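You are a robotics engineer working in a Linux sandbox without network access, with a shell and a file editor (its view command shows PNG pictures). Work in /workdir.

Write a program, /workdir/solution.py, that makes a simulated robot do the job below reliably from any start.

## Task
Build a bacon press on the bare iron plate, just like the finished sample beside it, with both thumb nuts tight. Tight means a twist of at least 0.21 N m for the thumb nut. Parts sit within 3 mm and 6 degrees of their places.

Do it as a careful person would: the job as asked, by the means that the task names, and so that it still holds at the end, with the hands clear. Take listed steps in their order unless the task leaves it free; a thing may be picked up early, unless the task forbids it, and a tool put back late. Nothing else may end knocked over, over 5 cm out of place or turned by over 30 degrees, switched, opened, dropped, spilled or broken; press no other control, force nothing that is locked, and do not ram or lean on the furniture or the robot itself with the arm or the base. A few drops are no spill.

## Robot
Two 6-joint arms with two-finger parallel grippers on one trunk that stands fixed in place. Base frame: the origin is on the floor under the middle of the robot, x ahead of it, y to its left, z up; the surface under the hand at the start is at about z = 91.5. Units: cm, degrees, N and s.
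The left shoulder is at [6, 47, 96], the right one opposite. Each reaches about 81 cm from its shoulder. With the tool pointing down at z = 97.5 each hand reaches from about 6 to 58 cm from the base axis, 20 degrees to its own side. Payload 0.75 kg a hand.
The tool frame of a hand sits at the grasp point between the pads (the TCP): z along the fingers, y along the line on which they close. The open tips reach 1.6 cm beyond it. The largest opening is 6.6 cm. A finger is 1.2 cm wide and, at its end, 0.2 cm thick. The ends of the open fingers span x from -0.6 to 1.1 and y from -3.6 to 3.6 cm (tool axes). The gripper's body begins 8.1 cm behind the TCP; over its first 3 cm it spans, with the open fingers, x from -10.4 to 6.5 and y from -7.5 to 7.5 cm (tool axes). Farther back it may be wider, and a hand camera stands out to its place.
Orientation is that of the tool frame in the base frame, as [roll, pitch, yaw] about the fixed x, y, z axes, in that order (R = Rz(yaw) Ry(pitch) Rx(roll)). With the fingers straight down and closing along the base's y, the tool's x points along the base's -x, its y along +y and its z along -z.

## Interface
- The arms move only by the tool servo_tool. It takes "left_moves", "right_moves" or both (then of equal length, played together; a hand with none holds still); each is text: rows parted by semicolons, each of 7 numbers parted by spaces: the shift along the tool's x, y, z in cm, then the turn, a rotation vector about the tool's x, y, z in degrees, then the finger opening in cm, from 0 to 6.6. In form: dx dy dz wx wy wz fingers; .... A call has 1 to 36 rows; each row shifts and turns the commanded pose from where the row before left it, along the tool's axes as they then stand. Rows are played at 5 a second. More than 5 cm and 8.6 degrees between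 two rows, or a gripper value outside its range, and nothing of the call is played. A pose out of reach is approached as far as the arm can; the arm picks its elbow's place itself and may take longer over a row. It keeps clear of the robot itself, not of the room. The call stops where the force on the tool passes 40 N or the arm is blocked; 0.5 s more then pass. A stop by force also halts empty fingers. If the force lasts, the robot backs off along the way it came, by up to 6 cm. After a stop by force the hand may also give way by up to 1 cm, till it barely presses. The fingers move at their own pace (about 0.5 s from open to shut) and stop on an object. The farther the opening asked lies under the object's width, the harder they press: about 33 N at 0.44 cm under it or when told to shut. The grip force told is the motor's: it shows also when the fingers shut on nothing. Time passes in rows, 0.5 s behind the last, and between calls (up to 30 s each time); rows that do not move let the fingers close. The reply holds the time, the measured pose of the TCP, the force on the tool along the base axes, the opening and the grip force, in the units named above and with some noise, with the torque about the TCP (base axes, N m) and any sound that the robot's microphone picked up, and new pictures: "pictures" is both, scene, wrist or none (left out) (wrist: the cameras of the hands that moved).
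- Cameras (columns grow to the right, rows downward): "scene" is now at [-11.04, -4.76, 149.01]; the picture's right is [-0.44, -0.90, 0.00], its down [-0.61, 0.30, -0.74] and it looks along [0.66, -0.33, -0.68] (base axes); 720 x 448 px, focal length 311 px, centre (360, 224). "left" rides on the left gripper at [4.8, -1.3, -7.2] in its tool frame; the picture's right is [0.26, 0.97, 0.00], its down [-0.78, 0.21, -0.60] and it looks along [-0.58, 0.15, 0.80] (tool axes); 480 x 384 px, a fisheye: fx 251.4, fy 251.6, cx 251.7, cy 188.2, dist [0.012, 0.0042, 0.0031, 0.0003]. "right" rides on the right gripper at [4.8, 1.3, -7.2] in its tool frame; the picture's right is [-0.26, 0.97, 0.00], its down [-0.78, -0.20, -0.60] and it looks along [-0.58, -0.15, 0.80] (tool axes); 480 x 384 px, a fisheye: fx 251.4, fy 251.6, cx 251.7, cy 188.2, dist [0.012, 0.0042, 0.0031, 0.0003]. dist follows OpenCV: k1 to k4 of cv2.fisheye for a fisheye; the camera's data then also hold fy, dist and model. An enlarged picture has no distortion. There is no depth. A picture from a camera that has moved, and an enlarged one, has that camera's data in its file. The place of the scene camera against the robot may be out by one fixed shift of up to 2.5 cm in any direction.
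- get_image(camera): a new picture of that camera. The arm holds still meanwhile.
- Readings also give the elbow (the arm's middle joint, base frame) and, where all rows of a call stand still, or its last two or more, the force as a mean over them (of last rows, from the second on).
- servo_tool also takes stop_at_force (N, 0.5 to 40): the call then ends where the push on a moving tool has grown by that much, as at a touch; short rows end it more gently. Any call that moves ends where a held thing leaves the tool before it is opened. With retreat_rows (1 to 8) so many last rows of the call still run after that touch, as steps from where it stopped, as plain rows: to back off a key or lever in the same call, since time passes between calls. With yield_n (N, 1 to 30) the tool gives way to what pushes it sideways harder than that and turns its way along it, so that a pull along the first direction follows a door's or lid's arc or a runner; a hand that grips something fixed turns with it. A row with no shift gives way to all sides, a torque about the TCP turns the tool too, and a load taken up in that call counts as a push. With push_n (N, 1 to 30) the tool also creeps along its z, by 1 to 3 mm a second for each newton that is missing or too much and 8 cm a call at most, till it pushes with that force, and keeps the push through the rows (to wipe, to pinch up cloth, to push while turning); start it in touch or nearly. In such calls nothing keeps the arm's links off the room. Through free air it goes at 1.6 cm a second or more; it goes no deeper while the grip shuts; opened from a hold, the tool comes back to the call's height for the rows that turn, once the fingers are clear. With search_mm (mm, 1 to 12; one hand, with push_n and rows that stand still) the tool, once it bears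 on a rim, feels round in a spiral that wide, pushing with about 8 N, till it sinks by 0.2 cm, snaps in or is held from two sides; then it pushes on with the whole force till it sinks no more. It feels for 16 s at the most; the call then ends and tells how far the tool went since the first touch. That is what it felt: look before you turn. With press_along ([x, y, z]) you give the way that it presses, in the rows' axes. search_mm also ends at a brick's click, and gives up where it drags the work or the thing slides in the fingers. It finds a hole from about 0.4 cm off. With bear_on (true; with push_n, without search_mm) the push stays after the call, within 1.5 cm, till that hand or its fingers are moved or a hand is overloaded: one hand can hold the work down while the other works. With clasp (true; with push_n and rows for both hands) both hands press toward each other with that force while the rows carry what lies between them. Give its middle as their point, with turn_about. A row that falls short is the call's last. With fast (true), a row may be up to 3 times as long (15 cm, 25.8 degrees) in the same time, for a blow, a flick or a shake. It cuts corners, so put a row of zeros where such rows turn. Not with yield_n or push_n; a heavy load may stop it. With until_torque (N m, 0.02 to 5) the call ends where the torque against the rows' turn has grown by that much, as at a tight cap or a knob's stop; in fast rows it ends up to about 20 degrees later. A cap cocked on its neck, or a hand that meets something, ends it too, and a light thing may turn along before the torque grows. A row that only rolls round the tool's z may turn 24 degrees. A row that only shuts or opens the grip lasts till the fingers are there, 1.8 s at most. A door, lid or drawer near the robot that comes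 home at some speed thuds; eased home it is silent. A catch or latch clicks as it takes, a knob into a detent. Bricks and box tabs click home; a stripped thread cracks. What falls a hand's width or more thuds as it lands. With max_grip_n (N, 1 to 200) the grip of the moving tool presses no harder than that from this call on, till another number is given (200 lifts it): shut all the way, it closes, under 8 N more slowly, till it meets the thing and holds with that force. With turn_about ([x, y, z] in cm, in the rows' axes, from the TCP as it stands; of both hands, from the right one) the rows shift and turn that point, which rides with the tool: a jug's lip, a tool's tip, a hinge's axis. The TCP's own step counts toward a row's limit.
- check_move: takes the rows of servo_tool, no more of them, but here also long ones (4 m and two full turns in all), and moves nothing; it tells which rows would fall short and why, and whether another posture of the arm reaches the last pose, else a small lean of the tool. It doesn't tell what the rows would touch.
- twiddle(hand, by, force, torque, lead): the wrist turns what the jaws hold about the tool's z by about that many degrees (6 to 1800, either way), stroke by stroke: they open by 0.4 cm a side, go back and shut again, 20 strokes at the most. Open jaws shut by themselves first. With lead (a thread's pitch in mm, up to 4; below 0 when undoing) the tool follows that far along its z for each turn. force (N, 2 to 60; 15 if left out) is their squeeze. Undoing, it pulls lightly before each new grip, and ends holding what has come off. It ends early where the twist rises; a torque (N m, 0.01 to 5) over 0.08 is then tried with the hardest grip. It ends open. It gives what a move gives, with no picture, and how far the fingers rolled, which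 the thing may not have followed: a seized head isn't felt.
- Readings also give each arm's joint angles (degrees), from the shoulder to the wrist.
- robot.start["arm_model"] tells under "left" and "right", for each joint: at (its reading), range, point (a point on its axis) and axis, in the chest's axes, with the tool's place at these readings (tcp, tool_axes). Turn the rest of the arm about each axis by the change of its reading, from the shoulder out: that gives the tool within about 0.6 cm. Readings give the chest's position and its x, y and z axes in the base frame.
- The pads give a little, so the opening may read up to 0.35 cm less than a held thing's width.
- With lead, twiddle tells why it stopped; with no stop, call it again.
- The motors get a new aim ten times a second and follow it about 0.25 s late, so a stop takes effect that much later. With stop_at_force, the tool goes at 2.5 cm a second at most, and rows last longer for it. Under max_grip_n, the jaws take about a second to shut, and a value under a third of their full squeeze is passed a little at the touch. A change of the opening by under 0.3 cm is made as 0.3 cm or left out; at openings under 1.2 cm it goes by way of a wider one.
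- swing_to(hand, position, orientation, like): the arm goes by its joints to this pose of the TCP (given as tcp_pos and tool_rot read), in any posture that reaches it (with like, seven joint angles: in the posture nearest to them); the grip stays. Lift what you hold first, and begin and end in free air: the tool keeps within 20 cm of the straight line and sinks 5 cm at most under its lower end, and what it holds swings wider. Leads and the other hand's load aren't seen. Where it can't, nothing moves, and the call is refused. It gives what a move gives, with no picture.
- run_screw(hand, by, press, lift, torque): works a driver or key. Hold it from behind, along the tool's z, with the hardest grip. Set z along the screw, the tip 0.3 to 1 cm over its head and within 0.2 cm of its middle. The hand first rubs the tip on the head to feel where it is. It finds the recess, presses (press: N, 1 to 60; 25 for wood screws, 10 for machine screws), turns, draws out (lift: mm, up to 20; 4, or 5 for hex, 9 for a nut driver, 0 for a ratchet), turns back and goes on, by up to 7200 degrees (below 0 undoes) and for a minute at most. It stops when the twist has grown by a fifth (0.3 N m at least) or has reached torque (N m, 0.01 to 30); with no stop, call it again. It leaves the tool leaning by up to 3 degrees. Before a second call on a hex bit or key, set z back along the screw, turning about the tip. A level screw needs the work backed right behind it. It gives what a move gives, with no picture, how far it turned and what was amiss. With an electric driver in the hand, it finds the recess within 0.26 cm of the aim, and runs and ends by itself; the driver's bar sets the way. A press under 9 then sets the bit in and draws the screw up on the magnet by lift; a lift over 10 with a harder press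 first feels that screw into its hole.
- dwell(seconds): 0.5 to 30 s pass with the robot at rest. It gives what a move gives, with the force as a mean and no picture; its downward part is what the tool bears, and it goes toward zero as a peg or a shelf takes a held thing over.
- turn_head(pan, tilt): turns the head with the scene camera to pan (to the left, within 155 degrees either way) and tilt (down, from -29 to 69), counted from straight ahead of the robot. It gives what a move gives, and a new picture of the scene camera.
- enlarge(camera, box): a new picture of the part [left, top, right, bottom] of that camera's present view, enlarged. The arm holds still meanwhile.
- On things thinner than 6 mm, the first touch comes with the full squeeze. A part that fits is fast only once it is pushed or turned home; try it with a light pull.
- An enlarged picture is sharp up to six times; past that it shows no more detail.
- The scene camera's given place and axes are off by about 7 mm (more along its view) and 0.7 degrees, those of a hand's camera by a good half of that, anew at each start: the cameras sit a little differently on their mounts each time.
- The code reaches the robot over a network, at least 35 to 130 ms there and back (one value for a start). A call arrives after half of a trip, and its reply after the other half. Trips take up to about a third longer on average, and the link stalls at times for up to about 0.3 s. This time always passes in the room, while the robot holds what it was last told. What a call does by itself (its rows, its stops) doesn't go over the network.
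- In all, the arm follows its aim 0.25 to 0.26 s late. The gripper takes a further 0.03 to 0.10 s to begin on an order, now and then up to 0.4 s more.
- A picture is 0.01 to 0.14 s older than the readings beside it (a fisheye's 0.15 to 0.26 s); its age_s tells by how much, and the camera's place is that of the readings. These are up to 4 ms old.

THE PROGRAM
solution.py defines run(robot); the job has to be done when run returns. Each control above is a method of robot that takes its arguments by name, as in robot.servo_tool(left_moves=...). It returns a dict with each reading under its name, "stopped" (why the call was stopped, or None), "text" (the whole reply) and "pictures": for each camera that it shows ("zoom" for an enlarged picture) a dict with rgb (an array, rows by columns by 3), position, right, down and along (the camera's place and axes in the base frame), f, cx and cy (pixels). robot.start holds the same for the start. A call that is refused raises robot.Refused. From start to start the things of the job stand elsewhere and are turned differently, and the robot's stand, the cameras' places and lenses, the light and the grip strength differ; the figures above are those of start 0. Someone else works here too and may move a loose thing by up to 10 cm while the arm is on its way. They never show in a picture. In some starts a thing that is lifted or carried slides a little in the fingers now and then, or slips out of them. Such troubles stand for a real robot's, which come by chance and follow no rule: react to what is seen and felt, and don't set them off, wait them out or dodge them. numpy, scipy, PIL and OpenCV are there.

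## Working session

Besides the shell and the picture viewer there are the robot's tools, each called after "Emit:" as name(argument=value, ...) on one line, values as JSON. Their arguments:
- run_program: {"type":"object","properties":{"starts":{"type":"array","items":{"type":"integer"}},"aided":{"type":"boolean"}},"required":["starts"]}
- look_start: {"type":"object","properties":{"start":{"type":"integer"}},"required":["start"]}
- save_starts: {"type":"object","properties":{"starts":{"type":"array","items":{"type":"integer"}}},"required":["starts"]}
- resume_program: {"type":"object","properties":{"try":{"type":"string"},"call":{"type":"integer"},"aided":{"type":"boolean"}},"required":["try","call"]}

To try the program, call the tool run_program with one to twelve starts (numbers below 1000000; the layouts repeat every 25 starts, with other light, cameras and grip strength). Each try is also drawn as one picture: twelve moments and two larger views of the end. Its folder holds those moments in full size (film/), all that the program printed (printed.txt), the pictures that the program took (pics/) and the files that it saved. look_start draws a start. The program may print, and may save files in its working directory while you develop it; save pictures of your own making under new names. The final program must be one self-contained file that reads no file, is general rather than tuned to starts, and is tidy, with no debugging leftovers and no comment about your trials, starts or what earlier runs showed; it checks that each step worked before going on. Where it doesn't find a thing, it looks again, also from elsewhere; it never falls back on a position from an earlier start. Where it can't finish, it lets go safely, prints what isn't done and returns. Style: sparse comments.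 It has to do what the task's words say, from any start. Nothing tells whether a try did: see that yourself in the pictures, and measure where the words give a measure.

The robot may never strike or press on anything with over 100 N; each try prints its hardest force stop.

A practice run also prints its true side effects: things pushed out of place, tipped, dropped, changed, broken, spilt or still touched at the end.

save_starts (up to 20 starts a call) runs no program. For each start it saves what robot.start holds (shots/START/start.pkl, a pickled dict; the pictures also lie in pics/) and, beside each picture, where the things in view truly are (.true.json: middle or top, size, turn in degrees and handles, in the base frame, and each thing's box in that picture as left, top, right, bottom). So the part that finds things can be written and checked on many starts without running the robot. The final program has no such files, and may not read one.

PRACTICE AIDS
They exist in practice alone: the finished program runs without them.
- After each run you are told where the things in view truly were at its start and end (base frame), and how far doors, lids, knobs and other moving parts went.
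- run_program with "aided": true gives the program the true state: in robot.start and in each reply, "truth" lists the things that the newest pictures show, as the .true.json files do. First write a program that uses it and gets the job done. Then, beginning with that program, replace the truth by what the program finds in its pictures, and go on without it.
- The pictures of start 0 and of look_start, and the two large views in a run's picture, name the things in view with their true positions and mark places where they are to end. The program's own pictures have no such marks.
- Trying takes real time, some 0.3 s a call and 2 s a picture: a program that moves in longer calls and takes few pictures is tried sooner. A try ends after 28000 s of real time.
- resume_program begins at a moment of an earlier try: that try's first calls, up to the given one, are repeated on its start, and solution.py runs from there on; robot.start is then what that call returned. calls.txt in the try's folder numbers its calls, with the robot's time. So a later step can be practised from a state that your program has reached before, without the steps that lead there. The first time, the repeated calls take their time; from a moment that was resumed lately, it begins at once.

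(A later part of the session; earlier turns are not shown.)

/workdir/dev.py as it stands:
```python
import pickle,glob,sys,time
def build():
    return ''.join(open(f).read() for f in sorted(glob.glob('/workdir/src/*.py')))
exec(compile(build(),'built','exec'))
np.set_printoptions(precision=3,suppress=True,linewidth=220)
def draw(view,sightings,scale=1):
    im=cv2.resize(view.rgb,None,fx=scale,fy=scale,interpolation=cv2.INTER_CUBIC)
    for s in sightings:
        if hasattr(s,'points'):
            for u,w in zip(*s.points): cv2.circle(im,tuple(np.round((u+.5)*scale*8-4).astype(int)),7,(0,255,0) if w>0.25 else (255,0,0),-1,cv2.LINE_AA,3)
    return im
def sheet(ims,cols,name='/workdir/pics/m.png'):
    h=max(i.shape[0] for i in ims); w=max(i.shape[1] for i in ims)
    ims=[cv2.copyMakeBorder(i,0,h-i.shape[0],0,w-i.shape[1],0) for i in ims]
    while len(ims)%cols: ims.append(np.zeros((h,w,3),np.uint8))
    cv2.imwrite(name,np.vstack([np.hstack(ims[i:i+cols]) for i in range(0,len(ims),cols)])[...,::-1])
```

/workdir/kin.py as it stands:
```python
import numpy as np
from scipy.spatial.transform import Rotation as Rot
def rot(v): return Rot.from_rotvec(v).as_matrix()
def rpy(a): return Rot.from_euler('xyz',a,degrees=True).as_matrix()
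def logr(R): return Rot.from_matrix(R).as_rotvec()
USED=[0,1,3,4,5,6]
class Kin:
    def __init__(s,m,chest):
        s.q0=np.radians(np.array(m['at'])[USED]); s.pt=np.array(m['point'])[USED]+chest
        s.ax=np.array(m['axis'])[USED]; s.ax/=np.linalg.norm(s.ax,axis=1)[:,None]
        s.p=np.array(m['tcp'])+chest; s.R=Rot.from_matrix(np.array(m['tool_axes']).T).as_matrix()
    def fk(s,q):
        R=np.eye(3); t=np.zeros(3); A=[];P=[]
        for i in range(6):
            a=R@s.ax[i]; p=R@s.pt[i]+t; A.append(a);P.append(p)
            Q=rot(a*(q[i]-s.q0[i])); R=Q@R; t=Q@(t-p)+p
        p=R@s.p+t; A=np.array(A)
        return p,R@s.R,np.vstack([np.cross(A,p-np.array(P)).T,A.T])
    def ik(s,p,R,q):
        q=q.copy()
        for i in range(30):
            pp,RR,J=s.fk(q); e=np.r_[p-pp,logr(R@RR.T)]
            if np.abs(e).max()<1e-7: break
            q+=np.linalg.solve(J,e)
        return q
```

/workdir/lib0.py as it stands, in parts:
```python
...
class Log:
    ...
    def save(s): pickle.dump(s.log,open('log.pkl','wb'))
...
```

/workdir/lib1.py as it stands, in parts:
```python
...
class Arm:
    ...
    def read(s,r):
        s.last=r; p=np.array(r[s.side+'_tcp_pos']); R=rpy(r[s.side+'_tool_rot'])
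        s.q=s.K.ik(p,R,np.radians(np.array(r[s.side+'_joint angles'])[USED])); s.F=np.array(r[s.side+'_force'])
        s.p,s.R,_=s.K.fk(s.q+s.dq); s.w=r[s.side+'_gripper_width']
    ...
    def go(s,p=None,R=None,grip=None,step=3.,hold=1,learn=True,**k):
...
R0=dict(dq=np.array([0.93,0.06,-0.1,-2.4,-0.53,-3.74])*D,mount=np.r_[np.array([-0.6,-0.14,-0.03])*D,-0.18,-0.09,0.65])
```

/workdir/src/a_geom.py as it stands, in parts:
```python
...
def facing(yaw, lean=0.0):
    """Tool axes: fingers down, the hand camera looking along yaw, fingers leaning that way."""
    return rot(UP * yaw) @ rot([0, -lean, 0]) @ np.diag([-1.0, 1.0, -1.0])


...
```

View /workdir/pics/m.png

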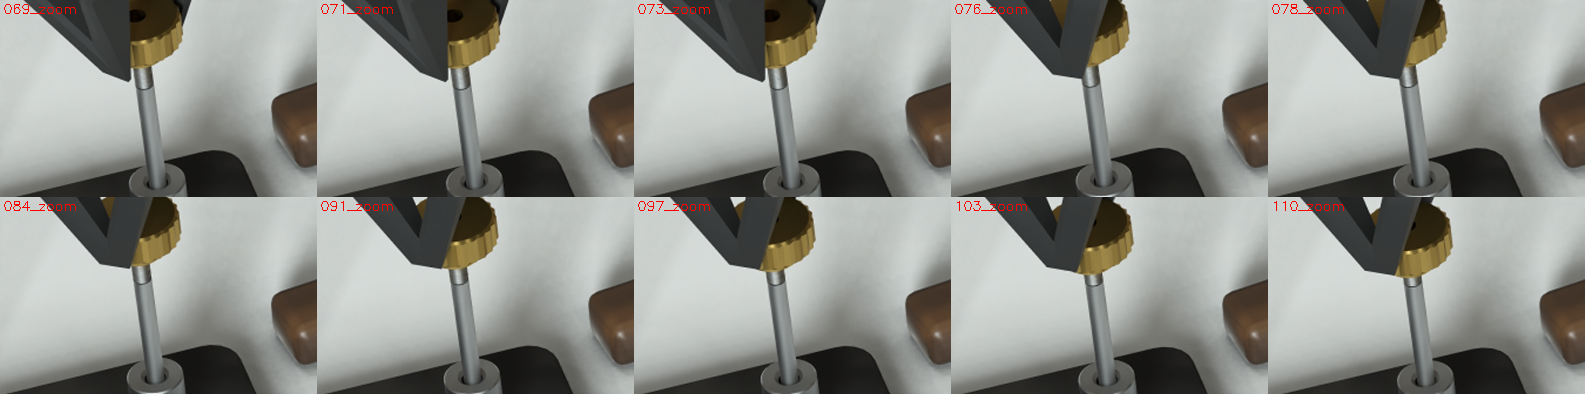

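```bash
cd /workdir && cat > an6.py <<'EOF'
import pickle,sys
from kin import *
np.set_printoptions(precision=2,suppress=True,linewidth=220,floatmode='fixed',sign=' ')
log=pickle.load(open(sys.argv[1],'rb')); st=log[0][2]
K=Kin(st['arm_model']['right'],np.array(st['chest position']))
def rd(r): return K.ik(np.array(r['right_tcp_pos']),rpy(r['right_tool_rot']),np.radians(np.array(r['right_joint angles'])[USED]))
q=rd(st); cq=q.copy(); p,R,_=K.fk(cq)
for n,k,r in log[1:]:
    if n=='twiddle': break
    if n!='servo_tool': continue
    c0=cq.copy(); rows=[[float(v) for v in x.split()] for x in k['right_moves'].split(';')]
    for x in rows:
        p=p+R@x[:3]; R=R@rot(np.radians(x[3:6])); cq=K.ik(p,R,cq)
    q2=rd(r)
    print('%5.1f'%r['clock'],len(rows),'q',np.degrees(q2)[1:3].round(0),'dc',np.degrees(cq-c0),'dq',np.degrees(q2-q),'e',np.degrees(cq-q2)); q=q2
print(st['arm_model']['right'])
Z=np.zeros(6); p,R,J=K.fk(Z); print(p,R,J)
EOF
python3 an6.py runs/009_start0/log.pkl
```

```text
  2.0 7 q [  2.00  84.00] dc [ -1.62  14.29   8.59   2.44 -22.15 -32.07] dq [ -1.76  14.25   7.97   2.38 -21.38 -32.29] e [ 0.14  0.05  0.62  0.07 -0.76  0.22]
  3.1 2 q [  2.00  84.00] dc [ 0.01 -0.35 -0.25 -0.05  0.31  0.01] dq [-0.01  0.04 -0.03 -0.02 -0.30 -0.02] e [ 0.16 -0.34  0.41  0.04 -0.15  0.26]
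  4.2 3 q [  6.00  82.00] dc [-4.96  4.74 -2.62 -0.13 -3.23 -4.88] dq [-4.75  4.26 -2.24  0.03 -2.73 -4.57] e [-0.05  0.13  0.02 -0.12 -0.66 -0.05]
  5.6 4 q [  7.00  96.00] dc [ -0.05   1.58  14.57  -0.05 -14.96   0.09] dq [ -0.20   1.20  14.19   0.06 -15.19  -0.37] e [ 0.10  0.51  0.41 -0.23 -0.43  0.41]
  7.1 3 q [   9.00  100.00] dc [ 0.23  1.54  3.30 -0.14 -4.78  0.17] dq [ 0.04  1.77  3.25 -0.25 -4.95  0.50] e [ 0.29  0.28  0.46 -0.11 -0.26  0.08]
  8.1 2 q [   9.00  100.00] dc [-0.05  0.13  0.29  0.13 -0.39 -0.52] dq [ 0.04  0.09  0.29  0.11 -0.36 -0.41] e [ 0.21  0.32  0.46 -0.09 -0.30 -0.04]
  9.6 1 q [   9.00  100.00] dc [ 0.00  0.00  0.00  0.00  0.00  0.00] dq [-0.01  0.10 -0.00 -0.01  0.01 -0.31] e [ 0.22  0.22  0.46 -0.09 -0.31  0.27]
 10.7 2 q [  8.00  96.00] dc [-0.02 -3.48 -4.80  0.03  5.88 -0.06] dq [-0.07 -1.49 -4.07 -0.07  5.66 -0.03] e [ 0.27 -1.78 -0.26  0.01 -0.09  0.24]
 12.5 5 q [  6.00  78.00] dc [ -0.09   0.68 -17.59  -0.02  18.95  -0.12] dq [  0.09  -1.36 -17.42  -0.05  18.79   0.05] e [ 0.08  0.26 -0.43  0.04  0.07  0.07]
 13.9 4 q [ 23.00  56.00] dc [  6.61  16.28 -22.28   0.21   5.80   7.08] dq [  6.58  16.35 -22.29   0.02   5.79   6.62] e [ 0.11  0.19 -0.42  0.23  0.08  0.54]
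 15.3 2 q [ 23.00  58.00] dc [-0.58 -2.25  3.51 -0.02 -2.79 -0.16] dq [-0.28  0.05  2.07  0.10 -2.05  0.25] e [-0.18 -2.12  1.01  0.11 -0.66  0.12]
 16.3 2 q [ 23.00  58.00] dc [-0.06 -0.13  0.26 -0.04 -0.14 -0.32] dq [-0.09 -0.04  0.17  0.01 -0.04  0.01] e [-0.16 -2.21  1.10  0.06 -0.76 -0.21]
 17.3 2 q [ 23.00  59.00] dc [ 0.05 -0.18  0.15 -0.03 -0.08 -0.10] dq [-0.02 -0.09  0.43 -0.00 -0.34 -0.03] e [-0.09 -2.30  0.82  0.04 -0.50 -0.28]
 18.3 2 q [ 23.00  59.00] dc [ 0.03 -0.08 -1.07 -0.01  0.56 -0.09] dq [-0.01 -0.09 -0.15 -0.02  0.06 -0.51] e [-0.05 -2.29 -0.10  0.04 -0.00  0.14]
 19.4 2 q [ 22.00  60.00] dc [ 0.02 -0.20  2.00  0.00 -1.32  0.51] dq [-0.00 -0.38  1.17 -0.01 -0.92  0.56] e [-0.02 -2.11  0.72  0.06 -0.41  0.10]
 20.4 2 q [ 22.00  61.00] dc [ 0.02  0.37  0.74  0.01 -0.64 -0.40] dq [ 0.10 -0.12  1.06  0.10 -0.84 -0.32] e [-0.11 -1.62  0.40 -0.04 -0.21  0.02]
 21.3 2 q [ 22.00  61.00] dc [-0.13  1.44  0.72 -0.06 -0.63  0.11] dq [-0.04  0.03  0.38  0.01 -0.31  0.05] e [-0.20 -0.21  0.74 -0.10 -0.52  0.07]
 22.3 2 q [ 22.00  62.00] dc [-0.00 -2.08  0.71 -0.04 -0.62  0.03] dq [-0.03 -0.14  1.11 -0.00 -0.98  0.03] e [-0.17 -2.16  0.33 -0.13 -0.17  0.08]
 23.3 2 q [ 22.00  63.00] dc [ 0.05  0.36  0.69 -0.02 -0.62  0.00] dq [ 0.05 -0.13  0.66 -0.01 -0.63 -0.08] e [-0.16 -1.66  0.36 -0.14 -0.16  0.16]
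 24.3 2 q [ 22.00  64.00] dc [-0.05  0.19  1.12 -0.00 -1.02  0.05] dq [ 0.01  0.06  0.85  0.01 -0.71  0.08] e [-0.23 -1.53  0.63 -0.15 -0.46  0.13]
 25.6 3 q [ 21.00  66.00] dc [ 0.50 -1.00  2.71  0.04 -2.44  0.44] dq [ 0.19 -0.37  2.59 -0.22 -2.43  0.57] e [ 0.08 -2.17  0.76  0.10 -0.47 -0.00]
 27.4 4 q [ 21.00  71.00] dc [-0.27  0.81  3.75  0.20 -3.78 -0.55] dq [-0.05 -0.05  4.11 -0.02 -4.13 -0.71] e [-0.15 -1.31  0.40  0.32 -0.12  0.16]
 29.4 4 q [ 22.00  73.00] dc [ 0.11  1.48  3.16  0.06 -3.45  0.53] dq [-0.05  0.18  2.58  0.22 -2.69  0.33] e [ 0.01 -0.01  0.98  0.16 -0.88  0.36]
 31.1 5 q [ 22.00  77.00] dc [ 0.15  0.63  3.29 -0.16 -3.92 -0.17] dq [ 0.03  0.49  3.58  0.01 -4.17 -0.05] e [ 0.13  0.13  0.68 -0.02 -0.63  0.24]
 32.0 1 q [ 22.00  77.00] dc [ 0.00  0.00  0.00  0.00  0.00  0.00] dq [ 0.14  0.02  0.28 -0.10 -0.29  0.14] e [-0.00  0.11  0.40  0.08 -0.33  0.10]
 33.7 5 q [ 22.00  60.00] dc [ -0.01  -0.18 -18.07  -0.02  17.71   0.05] dq [  0.06  -0.18 -17.02   0.08  16.99   0.28] e [-0.07  0.11 -0.65 -0.02  0.39 -0.13]
 35.3 5 q [-2.00 92.00] dc [  0.63 -25.78  33.40   0.00  -8.92   0.73] dq [  0.21 -23.91  32.15   0.08  -8.28   0.36] e [ 0.35 -1.76  0.60 -0.10 -0.25  0.25]
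 36.4 2 q [-2.00 92.00] dc [-0.14  0.37 -0.24  0.06  0.09 -0.05] dq [ 0.02 -0.03  0.11  0.00 -0.08  0.02] e [ 0.18 -1.36  0.25 -0.04 -0.08  0.18]
 37.4 2 q [-1.00 91.00] dc [ 1.82  3.25 -2.51 -0.20  0.73  1.55] dq [ 1.88  1.43 -1.66 -0.19  0.20  1.39] e [ 0.12  0.47 -0.59 -0.05  0.45  0.34]
 39.0 5 q [   3.00  105.00] dc [ -0.34   3.20  16.45   0.16 -18.93  -0.16] dq [ -0.28   3.31  14.92   0.09 -17.74   0.07] e [ 0.07  0.35  0.94  0.02 -0.74  0.11]
 40.4 3 q [   4.00  109.00] dc [ 0.21  1.53  3.13 -0.00 -4.74 -0.34] dq [ 0.07  1.64  3.29 -0.04 -5.01 -0.22] e [ 0.21  0.24  0.78  0.07 -0.47 -0.01]
 41.4 2 q [   5.00  109.00] dc [-0.07  0.16  0.35  0.01 -0.54  0.12] dq [-0.01  0.20  0.51  0.13 -0.62 -0.19] e [ 0.15  0.19  0.62 -0.05 -0.39  0.29]
 42.4 1 q [   5.00  109.00] dc [ 0.00  0.00  0.00  0.00  0.00  0.00] dq [ 0.03  0.04  0.01  0.00 -0.05  0.02] e [ 0.13  0.15  0.61 -0.05 -0.34  0.27]
 43.4 2 q [   3.00  105.00] dc [-0.01 -3.94 -4.47  0.05  5.98 -0.03] dq [-0.04 -2.02 -3.92 -0.01  5.83  0.11] e [ 0.15 -1.76  0.06 -0.00 -0.18  0.13]
 45.3 5 q [-1.00 91.00] dc [ -0.05  -2.79 -15.22   0.06  17.97   0.06] dq [ -0.01  -3.14 -14.46  -0.04  17.51   0.05] e [ 0.11 -1.42 -0.70  0.09  0.28  0.13]
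 46.9 5 q [ 22.00  60.00] dc [ -2.17  24.46 -30.65  -0.10   8.22  -2.15] dq [ -2.03  22.75 -30.76   0.02   8.30  -2.17] e [-0.04  0.29 -0.60 -0.02  0.20  0.15]
 48.2 2 q [ 22.00  62.00] dc [ 0.04 -2.40  3.68 -0.15 -2.92  0.51] dq [-0.06  0.02  1.98  0.01 -1.81  0.06] e [ 0.07 -2.14  1.09 -0.18 -0.90  0.60]
 49.2 2 q [ 22.00  63.00] dc [ 0.21 -0.29  0.38 -0.04 -0.35 -0.03] dq [ 0.04 -0.17  0.72 -0.12 -0.86  0.50] e [ 0.23 -2.26  0.75 -0.11 -0.38  0.07]
 50.2 2 q [ 22.00  62.00] dc [-0.05 -0.19 -1.05  0.07  0.67 -0.32] dq [ 0.02  0.01 -0.59  0.02  0.78 -0.15] e [ 0.16 -2.45  0.29 -0.06 -0.49 -0.10]
 51.3 2 q [ 22.00  64.00] dc [-0.04 -0.28  2.10  0.03 -1.51 -0.13] dq [ 0.03 -0.36  1.60 -0.03 -1.53 -0.14] e [ 0.10 -2.37  0.79  0.01 -0.48 -0.09]
 52.2 2 q [ 22.00  64.00] dc [-0.17 -0.05  0.66  0.04 -0.60  0.08] dq [ 0.00 -0.03  0.43 -0.00 -0.40 -0.12] e [-0.07 -2.39  1.02  0.05 -0.69  0.10]
 53.2 2 q [ 22.00  65.00] dc [ 0.00 -0.05  0.65  0.02 -0.60  0.07] dq [ 0.00 -0.09  0.74 -0.10 -0.63 -0.03] e [-0.08 -2.35  0.92  0.18 -0.65  0.20]
{'at': [35.59, -12.55, 0.0, 76.45, 0.1, 116.59, 35.56], 'range': [[-175.0, 175.0], [-104.0, 70.0], [0.0, 0.0], [2.0, 178.0], [-175.0, 175.0], [-105.0, 126.0], [-175.0, 175.0]], 'point': [[6.0, -47.0, -4.8], [6.0, -47.0, 0.0], [6.0, -47.0, 0.0], [5.42, -47.41, 30.58], [20.03, -36.96, 39.38], [27.33, -31.73, 43.77], [27.25, -31.77, 33.3]], 'axis': [[0.0, 0.0, 1.0], [-0.582, 0.8132, 0.0], [0.0, 0.0, 0.0], [-0.582, 0.8132, 0.0], [0.7303, 0.5226, 0.4399], [-0.5826, 0.8127, 0.0016], [-0.0079, -0.0037, -1.0]], 'slides': [False, False, False, False, False, False, False], 'tcp': [27.18, -31.81, 23.8], 'tool_axes': [[-1.0, -0.0004, 0.0071], [-0.0005, 1.0, -0.0037], [-0.0071, -0.0037, -1.0]]}
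[ 11.94 -47.01 175.96] [[ 1.00 -0.00 -0.00]
 [ 0.00  1.00 -0.00]
 [ 0.00  0.00  1.00]] [[ 0.00 79.97 49.97  0.00 19.97  0.00]
 [ 5.95  0.00  0.00  0.00  0.00 -0.01]
 [-0.00 -5.95 -0.00  0.00  0.01 -0.00]
 [ 0.00 -0.00 -0.00  0.00 -0.00  0.00]
 [ 0.00  1.00  1.00 -0.00  1.00 -0.00]
 [ 1.00  0.00  0.00  1.00  0.00  1.00]]
```

```bash
cd /workdir && cat > solution.py <<'EOF'
import sys; sys.path.insert(0,'/workdir')
from lib2 import *
def run(robot):
    robot=Log(robot); A=Arm1(robot,'right',**R0)
    def show(r,tag):
        A.read(r); J=A.K.fk(A.q)[2]; J=J*np.array([.01,.01,.01,1,1,1])[:,None]
        print(tag,r['clock'],A.p,'e',(A.cq-A.q)/DEG,'tau',J.T@np.r_[A.F,r['right_ft_torque']],r.get('right_mean force'))
    def rows(rs,tag='',**k):
        show(robot.servo_tool(right_moves=';'.join(' '.join('%.3f'%v for v in x) for x in rs),**k),tag)
    try:
        A.go([41,-22,108],facing(35*DEG))
        Z=[0,0,0,0,0,0,6.6]
        for i in range(10): rows([Z],'z1')
        for i in range(4): show(robot.dwell(seconds=1.0),'dw')
        for i in range(5): rows([Z]*6,'z6')
        for i in range(12):
            p,R,_=A.K.fk(A.cq); A.cq=A.K.ik(p+R@[0,0,.3],R,A.cq); rows([[0,0,.3,0,0,0,6.6]],'dn')
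        for i in range(12):
            p,R,_=A.K.fk(A.cq); A.cq=A.K.ik(p+R@[0,.1,0],R,A.cq); rows([[0,.1,0,0,0,0,6.6]],'y ')
        for i in range(8):
            p,R,_=A.K.fk(A.cq); A.cq=A.K.ik(p+R@[0,0,-.3],R,A.cq); rows([[0,0,-.3,0,0,0,6.6]],'sf',stop_at_force=30)
    finally: robot.save()
EOF
```

```text
(no output)
```

Emit:
run_program(starts=[0,25])

```text
start 0: the program ran to its end; ended at 50 s after 52 calls; force stops 0; side effects: none; picture: runs/011_start0/film.png
truly, at the start (base frame, cm): bacon press plate middle [43.5, -14.9, 96.9], turned -96.0 degrees; press weight middle [44.0, 5.0, 92.1], turned -83.0 degrees; copper heat shield middle [34.7, 2.7, 92.0], turned -102.0 degrees; walnut grip middle [47.5, -32.3, 92.5], turned -88.0 degrees; steel spacer middle [40.0, -38.7, 93.2], turned 83.0 degrees; brass ferrule middle [51.5, -44.5, 92.3], turned -129.0 degrees; steel spacer middle [39.4, -27.7, 93.2], turned -180.0 degrees; brass ferrule middle [59.8, -34.3, 92.3], turned 13.0 degrees; thumb nut middle [33.8, -9.4, 92.2], turned -110.0 degrees; thumb nut middle [33.6, -24.9, 92.2], turned -91.0 degrees
truly, at the end (base frame, cm): bacon press plate middle [43.5, -14.9, 96.9], turned -96.0 degrees; press weight middle [44.0, 5.0, 92.1], turned -83.0 degrees; copper heat shield middle [34.7, 2.7, 92.0], turned -102.0 degrees; walnut grip middle [47.5, -32.3, 92.5], turned -88.0 degrees; steel spacer middle [40.0, -38.7, 93.2], turned 83.0 degrees; brass ferrule middle [51.5, -44.5, 92.3], turned -129.0 degrees; steel spacer middle [39.4, -27.7, 93.2], turned -180.0 degrees; brass ferrule middle [59.8, -34.3, 92.3], turned 13.0 degrees; thumb nut middle [33.8, -9.4, 92.2], turned -110.0 degrees; thumb nut middle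 [33.6, -24.9, 92.2], turned -91.0 degrees; finished sample press middle [56.5, 2.5, 97.1], turned -90.0 degrees; serving platter middle [78.0, -6.0, 92.9], turned -90.0 degrees
.23 -1.79 -0.03] None
dn 34.7 [ 41.39 -21.68 104.07] e [ 0.16 -0.92  0.71 -0.15 -0.44 -0.06] tau [-0.41 -1.22 -3.2  -0.13 -1.65  0.  ] None
y  35.5 [ 41.33 -21.65 103.96] e [ 0.16 -0.82  0.35 -0.05 -0.19  0.06] tau [-0.55 -0.75 -2.76 -0.25 -1.55 -0.03] None
y  36.3 [ 41.27 -21.58 103.97] e [ 0.18 -0.79  0.31 -0.05 -0.19  0.07] tau [-0.23 -0.45 -2.05 -0.09 -1.31 -0.02] None
y  37.0 [ 41.18 -21.49 103.96] e [ 0.15 -0.8   0.3  -0.05 -0.27  0.14] tau [-0.34 -0.81 -2.8  -0.1  -1.54  0.  ] None
y  37.8 [ 41.14 -21.42 103.95] e [ 0.17 -0.8   0.28 -0.06 -0.24  0.16] tau [-0.03 -0.72 -3.14  0.04 -1.85 -0.02] None
y  38.6 [ 41.1  -21.36 103.94] e [ 0.21 -0.79  0.23 -0.06 -0.21  0.2 ] tau [-0.63 -1.09 -3.28 -0.2  -1.75 -0.04] None
y  39.4 [ 41.01 -21.21 103.92] e [ 0.11 -0.8   0.2  -0.06 -0.16  0.11] tau [-0.41  0.55  0.21 -0.23 -0.15 -0.01] None
y  40.2 [ 40.93 -21.16 103.94] e [ 0.13 -0.7   0.09 -0.06 -0.15  0.13] tau [-0.21 -0.09 -1.17 -0.08 -0.71 -0.01] None
y  41.0 [ 40.89 -21.08 103.94] e [ 0.15 -0.72  0.1  -0.06 -0.15  0.14] tau [-0.51  0.08 -0.74 -0.21 -0.45 -0.01] None
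y  41.8 [ 40.83 -21.   103.94] e [ 0.15 -0.69  0.06 -0.07 -0.13  0.14] tau [-0.18 -0.57 -1.19 -0.06 -0.46 -0.03] None
y  42.5 [ 40.83 -20.99 103.94] e [ 0.26 -0.61 -0.07 -0.06  0.01  0.27] tau [-0.03  0.84  1.36 -0.08  0.54 -0.05] None
y  43.3 [ 40.73 -20.86 103.95] e [ 0.18 -0.58 -0.1  -0.06  0.02  0.08] tau [-0.44  1.16  1.42 -0.19  0.57 -0.01] None
y  44.1 [ 40.67 -20.76 103.94] e [ 0.17 -0.57 -0.15 -0.06  0.05  0.07] tau [-0.55 -0.02 -0.79 -0.2  -0.47  0.01] None
sf 44.9 [ 40.64 -20.79 104.06] e [ 0.15 -0.55 -0.52 -0.07  0.31  0.07] tau [-0.16  2.07  3.26 -0.17  1.18 -0.04] None
sf 45.7 [ 40.59 -20.75 104.35] e [ 0.07 -0.49 -0.63 -0.07  0.36 -0.02] tau [-0.11  2.04  3.37 -0.19  1.29 -0.03] None
sf 46.4 [ 40.58 -20.76 104.78] e [ 0.06 -0.47 -0.4  -0.07  0.12 -0.04] tau [ 0.4   1.87  3.73  0.12  1.74 -0.02] None
sf 47.2 [ 40.6  -20.75 105.05] e [ 0.04 -0.43 -0.52 -0.06  0.29 -0.04] tau [-0.29  2.6   4.12 -0.26  1.62 -0.02] None
sf 48.0 [ 40.61 -20.74 105.47] e [ 0.02 -0.39 -0.37 -0.05  0.2  -0.07] tau [-0.12  1.71  3.68 -0.15  1.81 -0.01] None
sf 48.8 [ 40.57 -20.76 105.68] e [-0.   -0.42 -0.47 -0.07  0.14  0.  ] tau [ 0.05  1.96  3.73 -0.11  1.69 -0.  ] None
sf 49.6 [ 40.57 -20.73 106.07] e [-0.06 -0.31 -0.47 -0.05  0.23 -0.05] tau [ 0.12  2.02  3.95 -0.09  1.86 -0.03] None
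sf 50.4 [ 40.53 -20.78 106.31] e [-0.05 -0.16 -0.82 -0.05  0.42 -0.04] tau [ 0.21  2.02  3.86 -0.02  1.75 -0.02] None

start 25: the program ran to its end; ended at 50 s after 52 calls; force stops 0; side effects: none; picture: runs/011_start25/film.png
truly, at the start (base frame, cm): bacon press plate middle [43.5, -14.9, 96.9], turned -96.0 degrees; press weight middle [44.0, 5.0, 92.1], turned -83.0 degrees; copper heat shield middle [34.7, 2.7, 92.0], turned -102.0 degrees; walnut grip middle [47.5, -32.4, 92.5], turned -88.0 degrees; steel spacer middle [40.0, -38.7, 93.2], turned 83.0 degrees; brass ferrule middle [51.5, -44.5, 92.3], turned -129.0 degrees; steel spacer middle [39.4, -27.7, 93.2], turned -180.0 degrees; brass ferrule middle [59.8, -34.3, 92.3], turned 13.0 degrees; thumb nut middle [33.8, -9.5, 92.2], turned -110.0 degrees; thumb nut middle [33.6, -24.9, 92.2], turned -91.0 degrees
truly, at the end (base frame, cm): bacon press plate middle [43.5, -14.9, 96.9], turned -96.0 degrees; press weight middle [44.0, 5.0, 92.1], turned -83.0 degrees; copper heat shield middle [34.7, 2.7, 92.0], turned -102.0 degrees; walnut grip middle [47.5, -32.4, 92.5], turned -88.0 degrees; steel spacer middle [40.0, -38.7, 93.2], turned 83.0 degrees; brass ferrule middle [51.5, -44.5, 92.3], turned -129.0 degrees; steel spacer middle [39.4, -27.7, 93.2], turned -180.0 degrees; brass ferrule middle [59.8, -34.3, 92.3], turned 13.0 degrees; thumb nut middle [33.8, -9.5, 92.2], turned -110.0 degrees; thumb nut middle [33.6, -24.9, 92.2], turned -91.0 degrees; finished sample press middle [56.5, 2.5, 97.1], turned -90.0 degrees; serving platter middle [78.0, -6.0, 92.9], turned -90.0 degrees
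.07 -1.62  0.02] None
dn 34.3 [ 41.29 -21.69 104.18] e [ 0.05 -0.8   0.75 -0.05 -0.7  -0.08] tau [-0.26 -1.29 -3.5  -0.03 -1.85  0.01] None
y  35.1 [ 41.25 -21.62 104.13] e [ 0.07 -0.73  0.54 -0.05 -0.47  0.05] tau [-0.26 -0.91 -3.38  0.01 -1.93 -0.02] None
y  35.9 [ 41.18 -21.52 104.12] e [ 0.05 -0.79  0.6  -0.05 -0.57  0.12] tau [-0.2  -0.42 -1.59 -0.06 -0.79 -0.03] None
y  36.6 [ 41.17 -21.52 104.11] e [ 0.17 -0.76  0.53 -0.05 -0.54  0.25] tau [-0.37 -0.33 -1.29 -0.1  -0.6  -0.02] None
y  37.4 [ 41.12 -21.44 104.09] e [ 0.18 -0.68  0.37 -0.05 -0.36  0.26] tau [-0.33 -1.29 -3.28 -0.04 -1.64 -0.  ] None
y  38.2 [ 41.08 -21.34 104.07] e [ 0.17 -0.71  0.37 -0.05 -0.33  0.26] tau [ 0.09 -1.19 -3.02  0.1  -1.58 -0.04] None
y  39.0 [ 41.   -21.27 104.08] e [ 0.12 -0.65  0.27  0.05 -0.3   0.21] tau [-0.36 -0.51 -1.89 -0.06 -1.15  0.02] None
y  39.8 [ 40.93 -21.17 104.06] e [ 0.09 -0.63  0.2   0.05 -0.24  0.19] tau [ 0.13  0.12 -0.09  0.04 -0.09 -0.05] None
y  40.5 [ 40.87 -21.09 104.06] e [ 0.09 -0.61  0.16  0.05 -0.22  0.19] tau [-0.12  0.36  0.01 -0.08 -0.18 -0.04] None
y  41.3 [ 40.84 -21.05 104.07] e [ 0.16 -0.59  0.14  0.04 -0.23  0.25] tau [-0.18  0.25  0.89 -0.09  0.52 -0.04] None
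y  42.1 [ 40.75 -20.94 104.08] e [ 0.1  -0.55  0.1   0.04 -0.22  0.2 ] tau [ 0.47  0.55  0.35  0.23 -0.01 -0.03] None
y  42.9 [ 40.73 -20.9  104.08] e [ 0.18 -0.55  0.08  0.04 -0.21  0.27] tau [-0.35  0.51  1.02 -0.2   0.47 -0.03] None
y  43.7 [ 40.62 -20.77 104.11] e [ 0.09 -0.49  0.05  0.04 -0.23  0.19] tau [-0.13  1.21  2.29 -0.06  1.07 -0.01] None
sf 44.4 [ 40.58 -20.74 104.27] e [ 0.02 -0.52 -0.18  0.03 -0.07  0.12] tau [ 0.02  2.24  3.87 -0.1   1.59 -0.05] None
sf 45.2 [ 40.56 -20.74 104.57] e [-0.01 -0.48 -0.24  0.03 -0.05  0.09] tau [ 0.28  1.9   3.86  0.08  1.79 -0.01] None
sf 46.0 [ 40.59 -20.71 104.91] e [-0.04 -0.5  -0.12  0.04 -0.04  0.07] tau [-0.12  1.82  3.8  -0.12  1.81 -0.02] None
sf 46.8 [ 40.57 -20.73 105.1 ] e [-0.06 -0.4  -0.47  0.04  0.21  0.06] tau [ 0.36  1.65  3.68  0.09  1.82 -0.03] None
sf 47.5 [ 40.54 -20.74 105.34] e [-0.08 -0.42 -0.57  0.03  0.22  0.14] tau [ 0.05  1.7   3.75 -0.03  1.87  0.02] None
sf 48.3 [ 40.54 -20.79 105.79] e [-0.04 -0.29 -0.47  0.04  0.09  0.17] tau [ 0.34  1.89  3.76  0.01  1.74 -0.07] None
sf 49.1 [ 40.55 -20.74 106.2 ] e [-0.11 -0.3  -0.24  0.05 -0.03 -0.  ] tau [ 0.17  1.87  4.09 -0.02  2.03 -0.01] None
sf 49.9 [ 40.5  -20.8  106.48] e [-0.1  -0.2  -0.42  0.04 -0.05  0.11] tau [-0.01  1.86  3.69 -0.09  1.72 -0.03] None
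```

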